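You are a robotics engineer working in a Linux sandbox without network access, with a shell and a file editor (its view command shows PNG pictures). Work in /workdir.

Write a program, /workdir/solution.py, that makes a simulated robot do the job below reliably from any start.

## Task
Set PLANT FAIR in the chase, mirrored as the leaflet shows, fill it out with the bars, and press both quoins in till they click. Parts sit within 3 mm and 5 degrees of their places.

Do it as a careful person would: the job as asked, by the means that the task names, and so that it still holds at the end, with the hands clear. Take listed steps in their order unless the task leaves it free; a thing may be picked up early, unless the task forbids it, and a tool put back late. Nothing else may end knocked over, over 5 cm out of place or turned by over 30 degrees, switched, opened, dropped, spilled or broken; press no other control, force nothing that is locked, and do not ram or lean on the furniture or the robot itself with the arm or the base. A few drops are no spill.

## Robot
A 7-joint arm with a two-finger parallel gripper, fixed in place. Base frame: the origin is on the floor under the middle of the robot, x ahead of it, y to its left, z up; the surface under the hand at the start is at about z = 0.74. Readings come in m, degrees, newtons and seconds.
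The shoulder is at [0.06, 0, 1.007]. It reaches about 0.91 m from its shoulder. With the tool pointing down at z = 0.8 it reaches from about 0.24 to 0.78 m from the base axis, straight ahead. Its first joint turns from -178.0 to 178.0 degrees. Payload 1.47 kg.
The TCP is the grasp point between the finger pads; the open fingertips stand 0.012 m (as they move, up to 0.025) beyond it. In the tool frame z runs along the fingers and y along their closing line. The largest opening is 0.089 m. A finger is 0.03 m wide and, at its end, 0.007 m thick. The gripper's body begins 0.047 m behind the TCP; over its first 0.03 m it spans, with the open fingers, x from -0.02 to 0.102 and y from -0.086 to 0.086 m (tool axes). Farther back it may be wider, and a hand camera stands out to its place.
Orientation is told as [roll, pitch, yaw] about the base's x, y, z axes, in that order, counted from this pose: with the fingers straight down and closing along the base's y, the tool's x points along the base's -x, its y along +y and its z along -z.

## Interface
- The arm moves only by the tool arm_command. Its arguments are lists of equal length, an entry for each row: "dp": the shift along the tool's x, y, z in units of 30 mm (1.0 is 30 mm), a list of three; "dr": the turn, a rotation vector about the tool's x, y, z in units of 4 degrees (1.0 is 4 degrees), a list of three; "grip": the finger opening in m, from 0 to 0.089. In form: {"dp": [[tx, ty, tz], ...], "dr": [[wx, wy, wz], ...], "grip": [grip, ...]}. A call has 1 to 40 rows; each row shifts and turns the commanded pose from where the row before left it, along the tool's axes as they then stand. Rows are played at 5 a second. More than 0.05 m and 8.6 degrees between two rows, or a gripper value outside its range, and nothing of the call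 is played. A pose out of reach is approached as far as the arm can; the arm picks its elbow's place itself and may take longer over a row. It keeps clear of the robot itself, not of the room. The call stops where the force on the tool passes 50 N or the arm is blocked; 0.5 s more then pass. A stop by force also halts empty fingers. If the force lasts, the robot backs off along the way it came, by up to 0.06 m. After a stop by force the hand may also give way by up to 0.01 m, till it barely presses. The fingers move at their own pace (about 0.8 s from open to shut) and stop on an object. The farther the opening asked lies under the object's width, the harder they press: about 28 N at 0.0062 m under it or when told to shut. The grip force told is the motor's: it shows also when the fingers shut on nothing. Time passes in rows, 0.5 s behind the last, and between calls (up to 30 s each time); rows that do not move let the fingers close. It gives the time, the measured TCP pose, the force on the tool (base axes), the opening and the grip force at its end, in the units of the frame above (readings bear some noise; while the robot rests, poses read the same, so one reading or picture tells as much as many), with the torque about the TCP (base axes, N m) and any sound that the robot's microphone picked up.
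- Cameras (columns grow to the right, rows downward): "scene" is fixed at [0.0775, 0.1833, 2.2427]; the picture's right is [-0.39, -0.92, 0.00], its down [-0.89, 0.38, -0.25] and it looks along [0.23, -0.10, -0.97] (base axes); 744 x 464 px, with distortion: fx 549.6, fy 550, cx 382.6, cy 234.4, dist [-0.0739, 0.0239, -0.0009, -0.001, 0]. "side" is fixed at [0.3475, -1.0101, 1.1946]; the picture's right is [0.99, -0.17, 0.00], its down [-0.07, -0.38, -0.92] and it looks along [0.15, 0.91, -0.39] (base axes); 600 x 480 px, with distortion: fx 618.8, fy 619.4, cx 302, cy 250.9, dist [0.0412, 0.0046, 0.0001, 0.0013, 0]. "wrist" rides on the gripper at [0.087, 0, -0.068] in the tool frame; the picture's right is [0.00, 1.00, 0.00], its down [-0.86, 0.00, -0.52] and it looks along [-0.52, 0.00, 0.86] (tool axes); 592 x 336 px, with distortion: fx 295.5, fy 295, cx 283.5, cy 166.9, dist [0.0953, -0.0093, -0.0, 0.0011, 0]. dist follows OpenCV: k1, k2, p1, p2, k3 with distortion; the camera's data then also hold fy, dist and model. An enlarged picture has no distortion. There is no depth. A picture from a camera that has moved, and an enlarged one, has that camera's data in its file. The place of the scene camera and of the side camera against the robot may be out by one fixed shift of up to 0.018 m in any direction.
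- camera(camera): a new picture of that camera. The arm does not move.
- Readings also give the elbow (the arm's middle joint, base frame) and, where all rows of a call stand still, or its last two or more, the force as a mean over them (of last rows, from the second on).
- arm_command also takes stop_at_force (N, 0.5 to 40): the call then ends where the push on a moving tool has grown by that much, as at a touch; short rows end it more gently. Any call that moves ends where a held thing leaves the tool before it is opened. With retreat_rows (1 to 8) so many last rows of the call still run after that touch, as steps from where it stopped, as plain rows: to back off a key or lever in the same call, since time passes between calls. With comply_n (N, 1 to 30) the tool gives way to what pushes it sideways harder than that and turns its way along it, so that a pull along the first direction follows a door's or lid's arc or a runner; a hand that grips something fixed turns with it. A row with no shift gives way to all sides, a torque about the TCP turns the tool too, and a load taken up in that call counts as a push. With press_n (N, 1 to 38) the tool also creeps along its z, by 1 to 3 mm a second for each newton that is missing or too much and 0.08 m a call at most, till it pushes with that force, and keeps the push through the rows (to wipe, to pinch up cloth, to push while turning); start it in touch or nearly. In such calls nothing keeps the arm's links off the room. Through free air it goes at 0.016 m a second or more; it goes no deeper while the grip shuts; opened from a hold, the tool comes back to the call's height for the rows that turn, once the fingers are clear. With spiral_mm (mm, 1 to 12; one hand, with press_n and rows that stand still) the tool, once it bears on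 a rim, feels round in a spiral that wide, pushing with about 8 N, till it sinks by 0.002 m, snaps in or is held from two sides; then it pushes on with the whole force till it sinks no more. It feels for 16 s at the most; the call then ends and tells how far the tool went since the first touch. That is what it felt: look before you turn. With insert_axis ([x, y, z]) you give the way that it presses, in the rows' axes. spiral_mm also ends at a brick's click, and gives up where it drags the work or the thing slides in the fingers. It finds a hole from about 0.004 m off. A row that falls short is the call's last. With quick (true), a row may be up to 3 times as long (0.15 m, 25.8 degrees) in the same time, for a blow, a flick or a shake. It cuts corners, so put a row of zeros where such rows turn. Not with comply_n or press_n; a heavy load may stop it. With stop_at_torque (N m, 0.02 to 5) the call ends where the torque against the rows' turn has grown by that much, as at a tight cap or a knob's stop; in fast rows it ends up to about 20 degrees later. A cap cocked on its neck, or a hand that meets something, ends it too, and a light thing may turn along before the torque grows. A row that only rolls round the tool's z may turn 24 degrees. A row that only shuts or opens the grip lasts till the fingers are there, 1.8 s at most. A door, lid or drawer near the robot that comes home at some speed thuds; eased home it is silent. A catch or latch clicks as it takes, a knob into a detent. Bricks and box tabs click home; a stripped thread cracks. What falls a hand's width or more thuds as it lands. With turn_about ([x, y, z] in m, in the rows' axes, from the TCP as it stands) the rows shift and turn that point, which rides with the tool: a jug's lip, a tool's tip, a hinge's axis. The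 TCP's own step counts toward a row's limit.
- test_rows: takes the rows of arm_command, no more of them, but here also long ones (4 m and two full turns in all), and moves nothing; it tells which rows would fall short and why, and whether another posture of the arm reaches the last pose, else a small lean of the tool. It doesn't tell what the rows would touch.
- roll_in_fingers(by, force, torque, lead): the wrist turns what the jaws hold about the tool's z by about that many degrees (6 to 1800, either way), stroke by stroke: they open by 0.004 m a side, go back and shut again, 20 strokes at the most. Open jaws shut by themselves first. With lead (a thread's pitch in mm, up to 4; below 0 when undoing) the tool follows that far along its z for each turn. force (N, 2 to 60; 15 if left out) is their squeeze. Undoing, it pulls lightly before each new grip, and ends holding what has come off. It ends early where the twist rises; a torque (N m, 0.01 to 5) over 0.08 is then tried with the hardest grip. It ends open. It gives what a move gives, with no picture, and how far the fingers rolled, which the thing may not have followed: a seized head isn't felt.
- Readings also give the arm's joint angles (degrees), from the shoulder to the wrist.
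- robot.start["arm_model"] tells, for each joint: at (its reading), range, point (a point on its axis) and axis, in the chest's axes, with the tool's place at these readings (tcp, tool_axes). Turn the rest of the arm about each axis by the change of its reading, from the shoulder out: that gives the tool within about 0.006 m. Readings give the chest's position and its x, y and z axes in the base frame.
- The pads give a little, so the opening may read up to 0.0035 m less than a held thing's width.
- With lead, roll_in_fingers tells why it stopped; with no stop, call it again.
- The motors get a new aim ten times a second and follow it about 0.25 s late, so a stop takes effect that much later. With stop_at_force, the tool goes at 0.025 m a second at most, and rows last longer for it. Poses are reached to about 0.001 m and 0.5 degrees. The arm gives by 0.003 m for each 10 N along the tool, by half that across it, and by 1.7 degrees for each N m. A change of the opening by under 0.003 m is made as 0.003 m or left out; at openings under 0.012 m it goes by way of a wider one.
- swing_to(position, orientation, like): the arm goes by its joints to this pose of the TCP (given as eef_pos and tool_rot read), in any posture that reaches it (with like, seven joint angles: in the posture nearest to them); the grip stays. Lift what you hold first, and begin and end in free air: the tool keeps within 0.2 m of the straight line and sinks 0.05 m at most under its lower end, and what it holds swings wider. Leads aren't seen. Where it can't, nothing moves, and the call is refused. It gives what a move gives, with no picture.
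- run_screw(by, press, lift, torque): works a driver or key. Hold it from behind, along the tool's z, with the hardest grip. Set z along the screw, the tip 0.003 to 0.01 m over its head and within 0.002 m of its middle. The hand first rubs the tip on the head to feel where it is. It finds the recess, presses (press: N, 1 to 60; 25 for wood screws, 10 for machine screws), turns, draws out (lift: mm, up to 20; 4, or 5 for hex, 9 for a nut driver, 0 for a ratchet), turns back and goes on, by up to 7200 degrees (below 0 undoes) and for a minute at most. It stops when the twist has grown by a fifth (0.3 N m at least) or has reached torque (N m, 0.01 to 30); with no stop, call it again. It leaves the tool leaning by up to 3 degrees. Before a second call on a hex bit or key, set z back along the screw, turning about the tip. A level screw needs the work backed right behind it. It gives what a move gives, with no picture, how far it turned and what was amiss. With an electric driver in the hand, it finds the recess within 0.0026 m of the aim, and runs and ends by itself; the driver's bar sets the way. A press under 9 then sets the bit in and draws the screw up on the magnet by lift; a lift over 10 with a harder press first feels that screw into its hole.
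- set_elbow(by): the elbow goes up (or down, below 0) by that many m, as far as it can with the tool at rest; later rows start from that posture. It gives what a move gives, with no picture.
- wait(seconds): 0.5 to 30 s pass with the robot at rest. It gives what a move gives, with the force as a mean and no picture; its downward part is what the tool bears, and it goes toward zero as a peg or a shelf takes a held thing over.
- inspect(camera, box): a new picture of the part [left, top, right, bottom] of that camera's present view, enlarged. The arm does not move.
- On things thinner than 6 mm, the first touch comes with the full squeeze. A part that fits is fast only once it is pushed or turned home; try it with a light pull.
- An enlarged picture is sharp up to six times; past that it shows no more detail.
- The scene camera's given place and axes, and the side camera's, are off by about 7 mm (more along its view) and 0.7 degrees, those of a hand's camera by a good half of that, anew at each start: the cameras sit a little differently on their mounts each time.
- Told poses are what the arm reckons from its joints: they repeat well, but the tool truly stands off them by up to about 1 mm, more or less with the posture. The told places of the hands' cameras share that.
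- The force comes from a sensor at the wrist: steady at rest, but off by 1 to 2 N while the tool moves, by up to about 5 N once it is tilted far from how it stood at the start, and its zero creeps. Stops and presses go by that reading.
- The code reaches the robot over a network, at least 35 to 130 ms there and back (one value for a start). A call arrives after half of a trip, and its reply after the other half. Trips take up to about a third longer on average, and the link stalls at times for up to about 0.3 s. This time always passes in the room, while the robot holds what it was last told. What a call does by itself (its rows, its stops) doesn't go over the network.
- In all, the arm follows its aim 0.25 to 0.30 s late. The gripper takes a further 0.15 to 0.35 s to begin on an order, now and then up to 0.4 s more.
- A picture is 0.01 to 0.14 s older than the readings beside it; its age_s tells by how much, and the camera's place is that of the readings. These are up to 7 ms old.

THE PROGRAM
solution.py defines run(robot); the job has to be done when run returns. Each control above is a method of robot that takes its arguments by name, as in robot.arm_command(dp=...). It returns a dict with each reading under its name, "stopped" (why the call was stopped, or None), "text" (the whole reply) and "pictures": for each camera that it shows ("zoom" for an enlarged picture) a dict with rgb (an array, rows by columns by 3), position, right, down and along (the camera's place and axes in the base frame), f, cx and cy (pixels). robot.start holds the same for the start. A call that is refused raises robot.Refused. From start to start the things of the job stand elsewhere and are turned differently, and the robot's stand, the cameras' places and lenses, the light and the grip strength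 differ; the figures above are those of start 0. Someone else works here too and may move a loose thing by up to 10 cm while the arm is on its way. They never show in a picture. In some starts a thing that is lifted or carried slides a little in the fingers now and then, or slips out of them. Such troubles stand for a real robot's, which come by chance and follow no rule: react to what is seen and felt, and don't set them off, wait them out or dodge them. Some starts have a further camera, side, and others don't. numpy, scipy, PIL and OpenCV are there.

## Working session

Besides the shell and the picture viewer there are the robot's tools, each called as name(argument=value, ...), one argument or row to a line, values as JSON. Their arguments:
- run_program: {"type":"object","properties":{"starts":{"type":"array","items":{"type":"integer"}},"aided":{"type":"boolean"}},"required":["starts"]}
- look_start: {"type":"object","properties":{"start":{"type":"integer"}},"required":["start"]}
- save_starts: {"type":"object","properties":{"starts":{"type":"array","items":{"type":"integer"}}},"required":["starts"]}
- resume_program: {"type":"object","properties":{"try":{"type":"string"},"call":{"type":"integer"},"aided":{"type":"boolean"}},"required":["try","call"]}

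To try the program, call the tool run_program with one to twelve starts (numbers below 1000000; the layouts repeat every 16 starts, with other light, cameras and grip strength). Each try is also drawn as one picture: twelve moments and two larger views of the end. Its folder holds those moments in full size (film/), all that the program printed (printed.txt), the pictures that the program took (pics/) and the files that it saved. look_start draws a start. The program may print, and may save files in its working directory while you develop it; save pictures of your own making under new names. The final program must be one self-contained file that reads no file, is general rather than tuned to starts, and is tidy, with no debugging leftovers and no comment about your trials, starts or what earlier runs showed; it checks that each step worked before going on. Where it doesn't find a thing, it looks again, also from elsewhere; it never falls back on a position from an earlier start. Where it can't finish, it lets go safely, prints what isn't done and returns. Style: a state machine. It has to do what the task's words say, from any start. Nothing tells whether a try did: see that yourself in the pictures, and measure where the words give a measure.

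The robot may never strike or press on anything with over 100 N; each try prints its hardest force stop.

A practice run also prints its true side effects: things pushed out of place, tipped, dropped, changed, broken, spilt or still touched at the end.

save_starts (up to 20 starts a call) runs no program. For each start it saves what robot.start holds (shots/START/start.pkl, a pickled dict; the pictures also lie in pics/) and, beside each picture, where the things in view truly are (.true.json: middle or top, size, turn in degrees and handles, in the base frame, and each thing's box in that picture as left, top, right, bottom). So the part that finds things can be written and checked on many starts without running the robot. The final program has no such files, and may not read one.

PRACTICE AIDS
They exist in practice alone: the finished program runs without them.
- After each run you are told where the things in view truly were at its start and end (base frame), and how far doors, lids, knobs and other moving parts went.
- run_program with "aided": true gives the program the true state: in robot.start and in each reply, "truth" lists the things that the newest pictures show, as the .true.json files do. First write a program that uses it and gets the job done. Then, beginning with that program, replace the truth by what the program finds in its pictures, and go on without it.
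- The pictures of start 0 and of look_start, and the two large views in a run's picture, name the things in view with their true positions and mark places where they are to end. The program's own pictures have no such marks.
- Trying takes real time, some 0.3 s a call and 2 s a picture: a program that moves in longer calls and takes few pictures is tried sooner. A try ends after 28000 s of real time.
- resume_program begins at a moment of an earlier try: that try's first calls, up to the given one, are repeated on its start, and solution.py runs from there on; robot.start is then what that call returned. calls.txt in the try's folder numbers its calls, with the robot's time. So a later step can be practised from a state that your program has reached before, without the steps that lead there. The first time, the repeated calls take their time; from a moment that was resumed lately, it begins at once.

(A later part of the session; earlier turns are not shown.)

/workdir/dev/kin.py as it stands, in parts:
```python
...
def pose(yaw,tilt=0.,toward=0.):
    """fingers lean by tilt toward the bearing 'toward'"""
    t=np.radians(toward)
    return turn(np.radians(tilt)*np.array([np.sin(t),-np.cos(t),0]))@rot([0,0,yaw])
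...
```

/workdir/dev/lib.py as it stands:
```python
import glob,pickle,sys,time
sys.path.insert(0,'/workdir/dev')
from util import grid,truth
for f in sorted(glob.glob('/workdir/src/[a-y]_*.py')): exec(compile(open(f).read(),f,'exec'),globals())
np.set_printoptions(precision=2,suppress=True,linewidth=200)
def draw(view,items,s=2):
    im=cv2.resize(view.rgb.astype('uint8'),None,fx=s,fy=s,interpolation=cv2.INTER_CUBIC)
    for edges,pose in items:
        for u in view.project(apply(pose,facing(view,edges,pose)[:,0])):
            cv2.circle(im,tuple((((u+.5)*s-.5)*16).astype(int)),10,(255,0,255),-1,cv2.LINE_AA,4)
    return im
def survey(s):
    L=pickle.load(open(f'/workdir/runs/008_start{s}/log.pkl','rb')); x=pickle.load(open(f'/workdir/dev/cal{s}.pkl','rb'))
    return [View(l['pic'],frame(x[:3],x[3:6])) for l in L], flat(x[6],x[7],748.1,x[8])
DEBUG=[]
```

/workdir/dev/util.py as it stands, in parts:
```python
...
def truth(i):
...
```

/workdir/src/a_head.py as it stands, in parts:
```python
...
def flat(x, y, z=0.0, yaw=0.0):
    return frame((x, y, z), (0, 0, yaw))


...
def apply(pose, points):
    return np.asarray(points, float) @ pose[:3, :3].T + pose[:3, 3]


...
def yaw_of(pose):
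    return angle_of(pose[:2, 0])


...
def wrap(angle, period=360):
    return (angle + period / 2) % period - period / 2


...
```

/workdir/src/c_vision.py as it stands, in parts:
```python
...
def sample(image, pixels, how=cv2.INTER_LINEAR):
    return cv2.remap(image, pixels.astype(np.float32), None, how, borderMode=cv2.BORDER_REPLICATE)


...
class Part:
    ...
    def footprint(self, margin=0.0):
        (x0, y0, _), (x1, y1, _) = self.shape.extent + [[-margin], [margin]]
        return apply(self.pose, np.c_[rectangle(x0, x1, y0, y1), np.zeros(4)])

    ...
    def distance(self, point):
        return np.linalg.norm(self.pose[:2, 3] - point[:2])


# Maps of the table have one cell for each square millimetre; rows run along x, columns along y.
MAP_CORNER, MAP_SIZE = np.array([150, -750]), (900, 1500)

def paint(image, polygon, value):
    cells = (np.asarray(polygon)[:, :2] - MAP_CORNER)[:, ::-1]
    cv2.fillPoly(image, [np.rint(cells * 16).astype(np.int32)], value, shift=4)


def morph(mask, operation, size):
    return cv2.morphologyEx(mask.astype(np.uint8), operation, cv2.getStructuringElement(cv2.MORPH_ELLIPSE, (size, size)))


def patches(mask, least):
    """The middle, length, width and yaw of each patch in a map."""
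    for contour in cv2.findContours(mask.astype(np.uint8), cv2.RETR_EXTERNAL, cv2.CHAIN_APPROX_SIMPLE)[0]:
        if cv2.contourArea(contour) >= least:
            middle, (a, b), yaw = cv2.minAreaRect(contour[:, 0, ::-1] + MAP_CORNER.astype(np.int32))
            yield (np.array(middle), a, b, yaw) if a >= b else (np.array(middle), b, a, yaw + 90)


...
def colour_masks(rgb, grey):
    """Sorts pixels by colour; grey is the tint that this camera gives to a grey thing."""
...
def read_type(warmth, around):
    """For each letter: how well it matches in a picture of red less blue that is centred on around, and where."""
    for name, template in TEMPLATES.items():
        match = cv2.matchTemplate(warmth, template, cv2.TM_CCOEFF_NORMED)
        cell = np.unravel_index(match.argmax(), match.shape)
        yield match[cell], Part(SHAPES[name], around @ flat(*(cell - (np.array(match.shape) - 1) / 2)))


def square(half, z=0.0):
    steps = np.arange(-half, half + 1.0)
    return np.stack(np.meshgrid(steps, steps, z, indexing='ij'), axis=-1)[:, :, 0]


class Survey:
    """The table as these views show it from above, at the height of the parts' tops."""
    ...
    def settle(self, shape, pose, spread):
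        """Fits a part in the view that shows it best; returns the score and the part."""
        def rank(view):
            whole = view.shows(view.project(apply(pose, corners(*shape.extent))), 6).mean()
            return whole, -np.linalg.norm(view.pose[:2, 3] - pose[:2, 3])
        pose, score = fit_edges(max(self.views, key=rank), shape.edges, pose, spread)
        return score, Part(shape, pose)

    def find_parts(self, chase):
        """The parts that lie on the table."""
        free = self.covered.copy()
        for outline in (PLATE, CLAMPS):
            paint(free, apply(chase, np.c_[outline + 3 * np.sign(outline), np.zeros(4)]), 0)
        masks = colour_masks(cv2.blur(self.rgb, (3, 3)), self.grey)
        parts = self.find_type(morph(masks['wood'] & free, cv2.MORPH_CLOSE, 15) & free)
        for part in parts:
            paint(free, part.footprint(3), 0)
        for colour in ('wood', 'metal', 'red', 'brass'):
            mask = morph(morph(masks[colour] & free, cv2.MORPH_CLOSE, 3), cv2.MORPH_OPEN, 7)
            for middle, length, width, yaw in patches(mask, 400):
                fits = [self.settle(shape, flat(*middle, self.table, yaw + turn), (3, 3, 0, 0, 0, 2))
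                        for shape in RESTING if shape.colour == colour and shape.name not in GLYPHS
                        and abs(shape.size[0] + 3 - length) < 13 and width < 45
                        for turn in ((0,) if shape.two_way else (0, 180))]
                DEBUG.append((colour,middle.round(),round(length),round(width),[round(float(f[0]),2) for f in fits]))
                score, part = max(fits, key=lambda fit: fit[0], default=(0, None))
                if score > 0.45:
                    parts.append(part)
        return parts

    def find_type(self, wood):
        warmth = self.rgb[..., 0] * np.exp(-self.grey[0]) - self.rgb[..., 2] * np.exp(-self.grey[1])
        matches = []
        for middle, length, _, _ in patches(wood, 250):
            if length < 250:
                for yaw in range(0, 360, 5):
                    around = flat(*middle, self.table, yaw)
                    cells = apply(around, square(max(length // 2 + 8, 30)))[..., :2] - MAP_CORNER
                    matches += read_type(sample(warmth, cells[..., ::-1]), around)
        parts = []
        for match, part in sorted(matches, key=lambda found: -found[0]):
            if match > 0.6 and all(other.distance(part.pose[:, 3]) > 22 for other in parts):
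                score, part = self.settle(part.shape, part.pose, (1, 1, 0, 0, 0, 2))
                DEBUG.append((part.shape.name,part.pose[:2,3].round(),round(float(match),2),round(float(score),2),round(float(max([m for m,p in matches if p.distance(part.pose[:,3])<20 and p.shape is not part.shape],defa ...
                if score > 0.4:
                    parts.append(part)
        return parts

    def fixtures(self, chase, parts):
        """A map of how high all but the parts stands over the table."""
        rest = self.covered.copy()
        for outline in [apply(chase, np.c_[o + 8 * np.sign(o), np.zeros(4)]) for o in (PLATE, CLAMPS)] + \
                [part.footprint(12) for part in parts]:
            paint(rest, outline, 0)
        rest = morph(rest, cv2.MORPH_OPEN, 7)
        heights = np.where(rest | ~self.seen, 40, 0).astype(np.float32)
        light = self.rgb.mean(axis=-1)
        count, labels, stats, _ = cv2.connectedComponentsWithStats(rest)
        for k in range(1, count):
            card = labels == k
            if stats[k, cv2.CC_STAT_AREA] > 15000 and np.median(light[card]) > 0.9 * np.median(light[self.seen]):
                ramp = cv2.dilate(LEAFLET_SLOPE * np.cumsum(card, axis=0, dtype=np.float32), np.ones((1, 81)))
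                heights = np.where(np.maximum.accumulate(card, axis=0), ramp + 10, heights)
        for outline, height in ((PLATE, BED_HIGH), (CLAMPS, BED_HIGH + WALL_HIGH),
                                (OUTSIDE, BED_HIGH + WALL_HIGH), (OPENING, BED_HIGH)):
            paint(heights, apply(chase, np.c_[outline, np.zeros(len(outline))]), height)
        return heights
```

View /workdir/v/a.png

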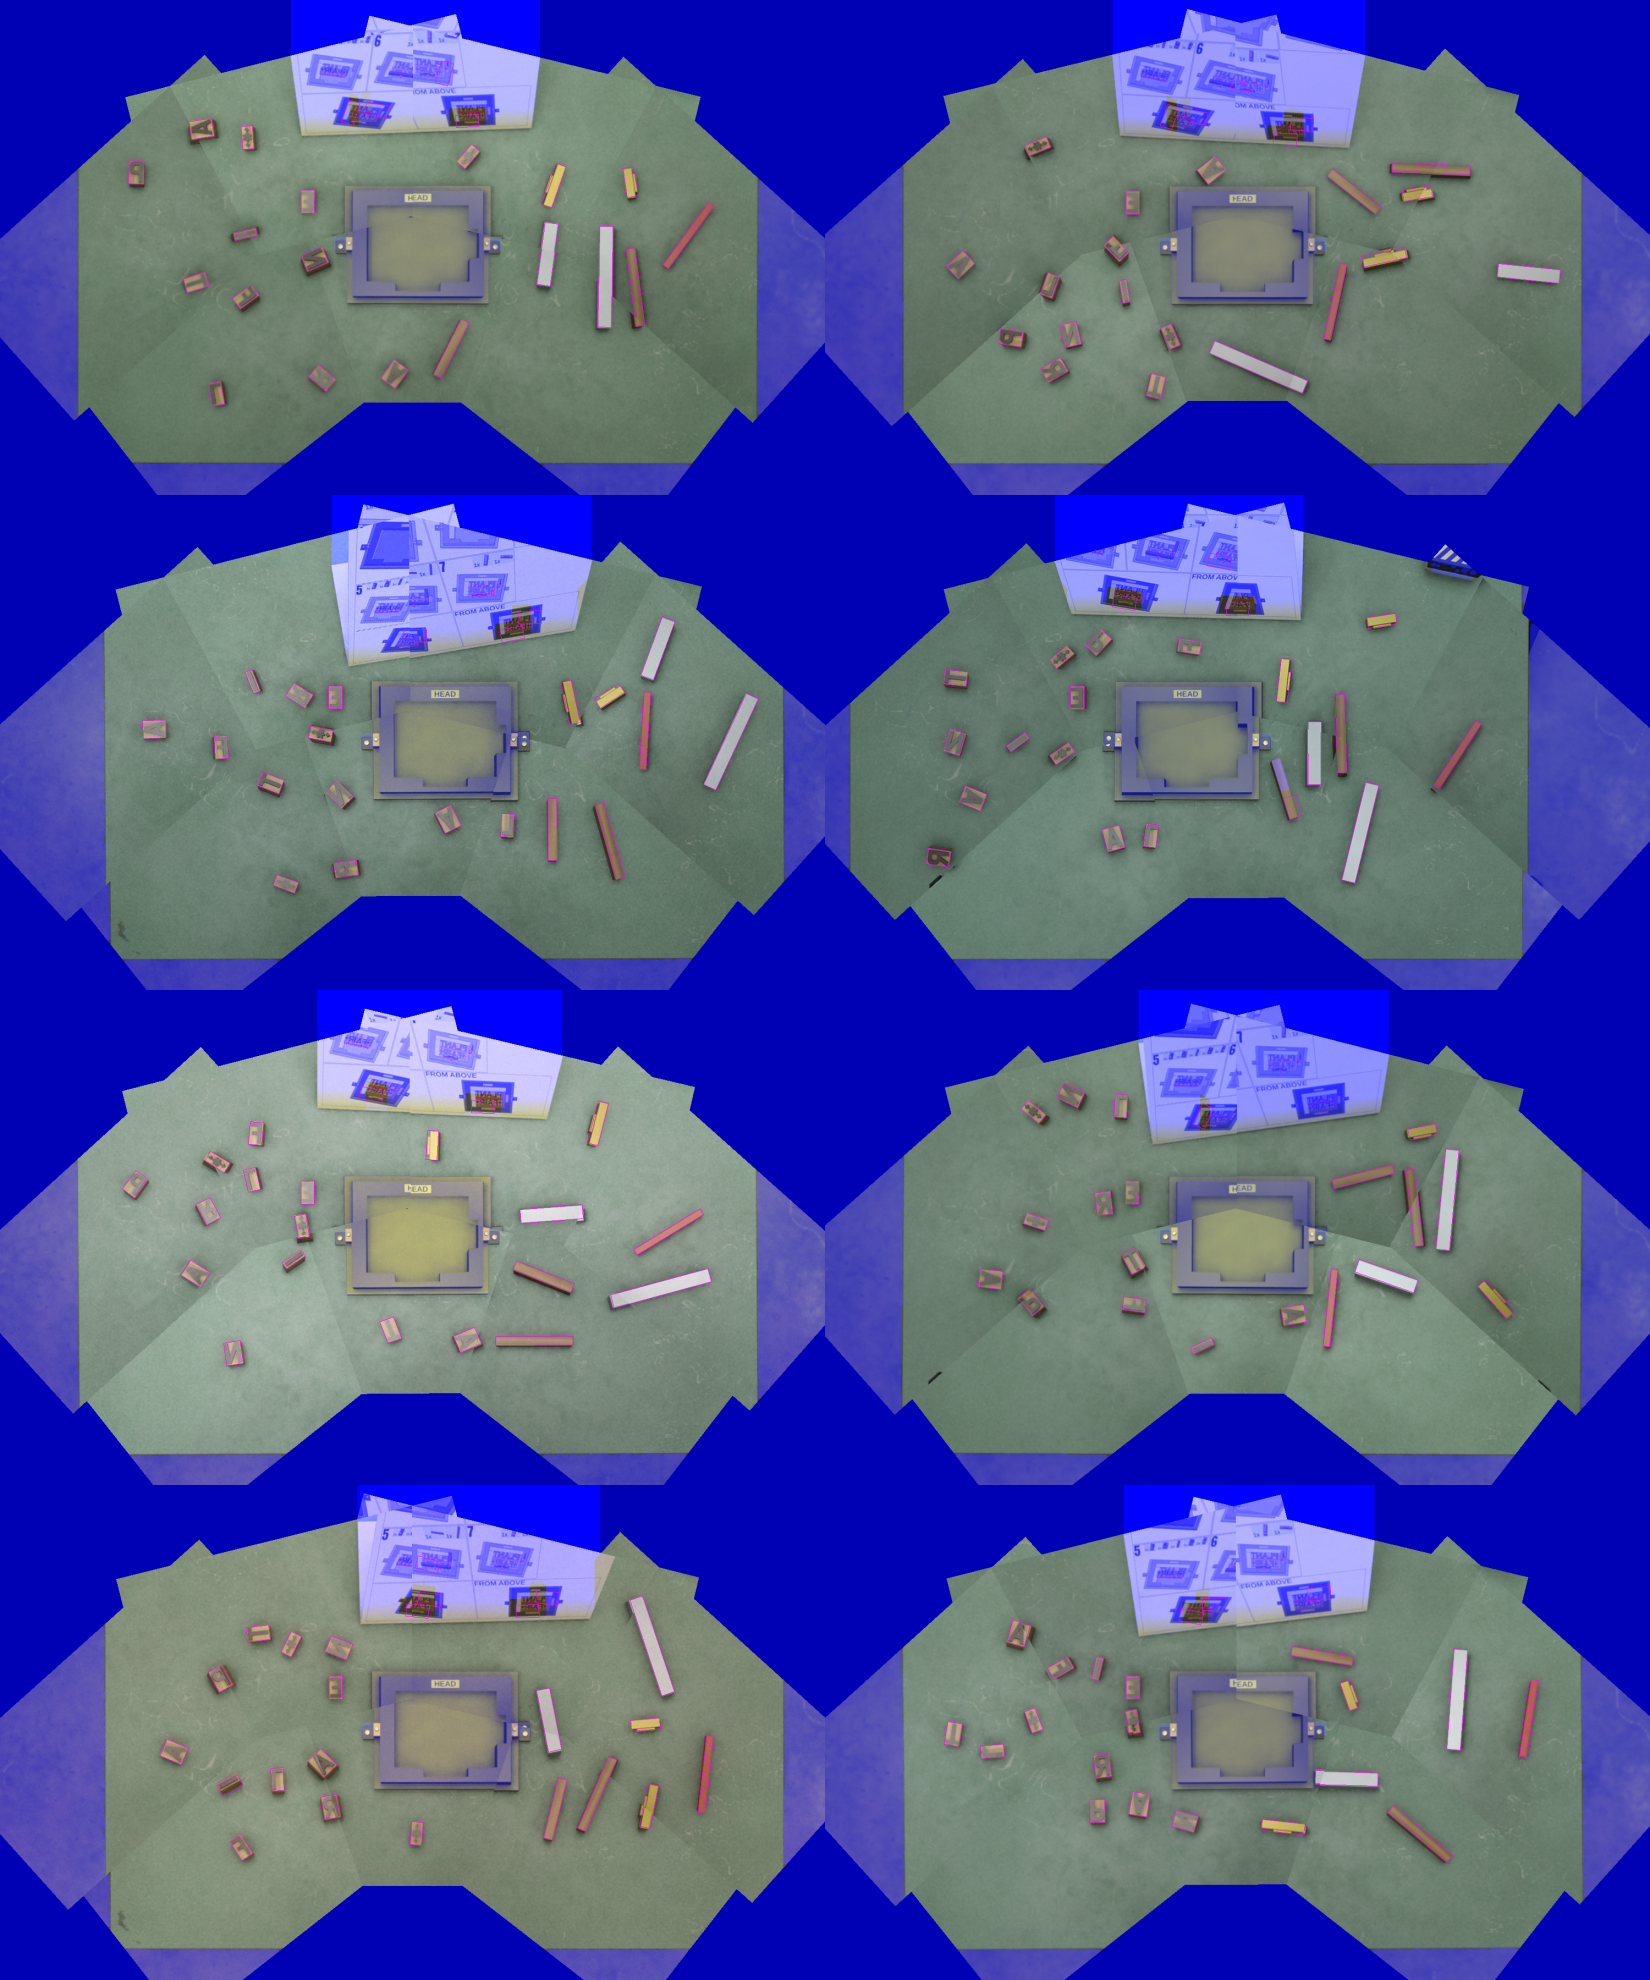

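```bash
cd /workdir && python3 - <<'E'
p='/workdir/src/c_vision.py'; s=open(p).read()
a=s.index("    def find_parts(self, chase):"); b=s.index("    def fixtures(self")
s=s[:a]+'''    def find_parts(self, chase):
        """The parts that lie on the table."""
        free = self.covered.copy()
        for outline in (PLATE, CLAMPS):
            paint(free, apply(chase, np.c_[outline + 3 * np.sign(outline), np.zeros(4)]), 0)
        core = cv2.distanceTransform(free, cv2.DIST_L2, 5) > 40
        free &= cv2.distanceTransform(np.uint8(~core), cv2.DIST_L2, 5) > 43
        masks = colour_masks(cv2.blur(self.rgb, (3, 3)), self.grey)
        parts = []
        for find in (self.find_bars, self.find_type, self.find_bars):
            for part in find(masks, free):
                parts.append(part)
                paint(free, part.footprint(4), 0)
        return parts

    def find_bars(self, masks, free):
        parts = []
        for colour in ('wood', 'metal', 'red', 'brass'):
            mask = morph(morph(masks[colour] & free, cv2.MORPH_CLOSE, 3), cv2.MORPH_OPEN, 7)
            for middle, length, width, yaw in patches(mask, 400):
                fits = [self.settle(shape, flat(*middle, self.table, yaw + turn), (3, 3, 0, 0, 0, 2))
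                        for shape in RESTING if shape.colour == colour and shape.name not in GLYPHS
                        and abs(shape.size[0] + 3 - length) < 13 and width < 45
                        for turn in ((0,) if shape.two_way else (0, 180))]
                score, part = max(fits, key=lambda fit: fit[0], default=(0, None))
                if score > 0.55:
                    parts.append(part)
        return parts

    def find_type(self, masks, free):
        warmth = self.rgb[..., 0] * np.exp(-self.grey[0]) - self.rgb[..., 2] * np.exp(-self.grey[1])
        matches = []
        for middle, length, _, _ in patches(morph(masks['wood'] & free, cv2.MORPH_CLOSE, 15) & free, 250):
            for yaw in range(0, 360, 5):
                around = flat(*middle, self.table, yaw)
                cells = apply(around, square(max(length // 2 + 8, 30)))[..., :2] - MAP_CORNER
                matches += read_type(sample(warmth, cells[..., ::-1]), around)
        tried, fits, parts = [], [], []
        for match, part in sorted(matches, key=lambda found: -found[0]):
            rivals = [other for other in tried if other.distance(part.pose[:, 3]) < 15]
            if match > 0.55 and len(rivals) < 4 and not any(
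                    other.shape is part.shape and abs(other.turn_to(part.pose)) < 25 for other in rivals):
                tried.append(part)
                score, part = self.settle(part.shape, part.pose, (1, 1, 0, 0, 0, 2))
                fits.append((match + score, part))
        for score, part in sorted(fits, key=lambda fit: -fit[0]):
            if score > 1.3 and all(other.distance(part.pose[:, 3]) > 15 for other in parts):
                parts.append(part)
                DEBUG.append((part.shape.name,round(float(score),2),round(float(max([m for m,p in fits if p.distance(part.pose[:,3])<15 and p is not part],default=0)),2)))
        return parts

'''+s[b:]
s=s.replace('''        return np.linalg.norm(self.pose[:2, 3] - point[:2])
''','''        return np.linalg.norm(self.pose[:2, 3] - point[:2])

    def turn_to(self, pose):
        return wrap(yaw_of(pose) - yaw_of(self.pose), 180 if self.shape.two_way else 360)
''')
open(p,'w').write(s)
E
cat > /tmp/a.py <<'E'
exec(open('/workdir/dev/lib.py').read())
for s in range(8):
    V,ch=survey(s); DEBUG.clear()
    for v in V[:7]: v.rgb=v.rgb[:324]
    S=Survey(V[:7],740); t1=time.time(); P=S.find_parts(ch); print(s,len(P),round(time.time()-t1,1),min(DEBUG,key=lambda d:d[1]),min(DEBUG,key=lambda d:d[1]-d[2]))
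    for e in truth(s):
        c=np.array(e['centre'])*1000; p=min(P,key=lambda p:p.distance(c))
        nm=e['name'].replace('wood type ','').replace(' block','').replace(' ornament','').replace('red ','')
        if p.distance(c)>3 or nm!=p.shape.name.lower() or abs(wrap(yaw_of(p.pose)-e['yaw']-90*(p.shape.name in GLYPHS),180 if p.shape.two_way else 360))>2.5: print('  BAD',e['name'],c,e['yaw'],p.shape.name,p.pose[:2,3],yaw_of(p.pose))
E
python3 /tmp/a.py
```

```text
0 19 4.6 ('R', 1.49, 1.29) ('E', 1.55, 1.37)
1 19 4.7 ('N', 1.5, 0.0) ('E', 1.64, 1.43)
2 19 4.7 ('P', 1.6, 1.3) ('E', 1.68, 1.51)
3 19 4.7 ('R', 1.57, 1.37) ('R', 1.57, 1.37)
4 19 4.7 ('I', 1.44, 0.95) ('R', 1.49, 1.3)
5 19 4.8 ('T', 1.46, 1.11) ('R', 1.53, 1.33)
6 19 4.5 ('I', 1.34, 1.2) ('I', 1.34, 1.2)
7 19 4.8 ('R', 1.46, 1.25) ('E', 1.59, 1.4)
```

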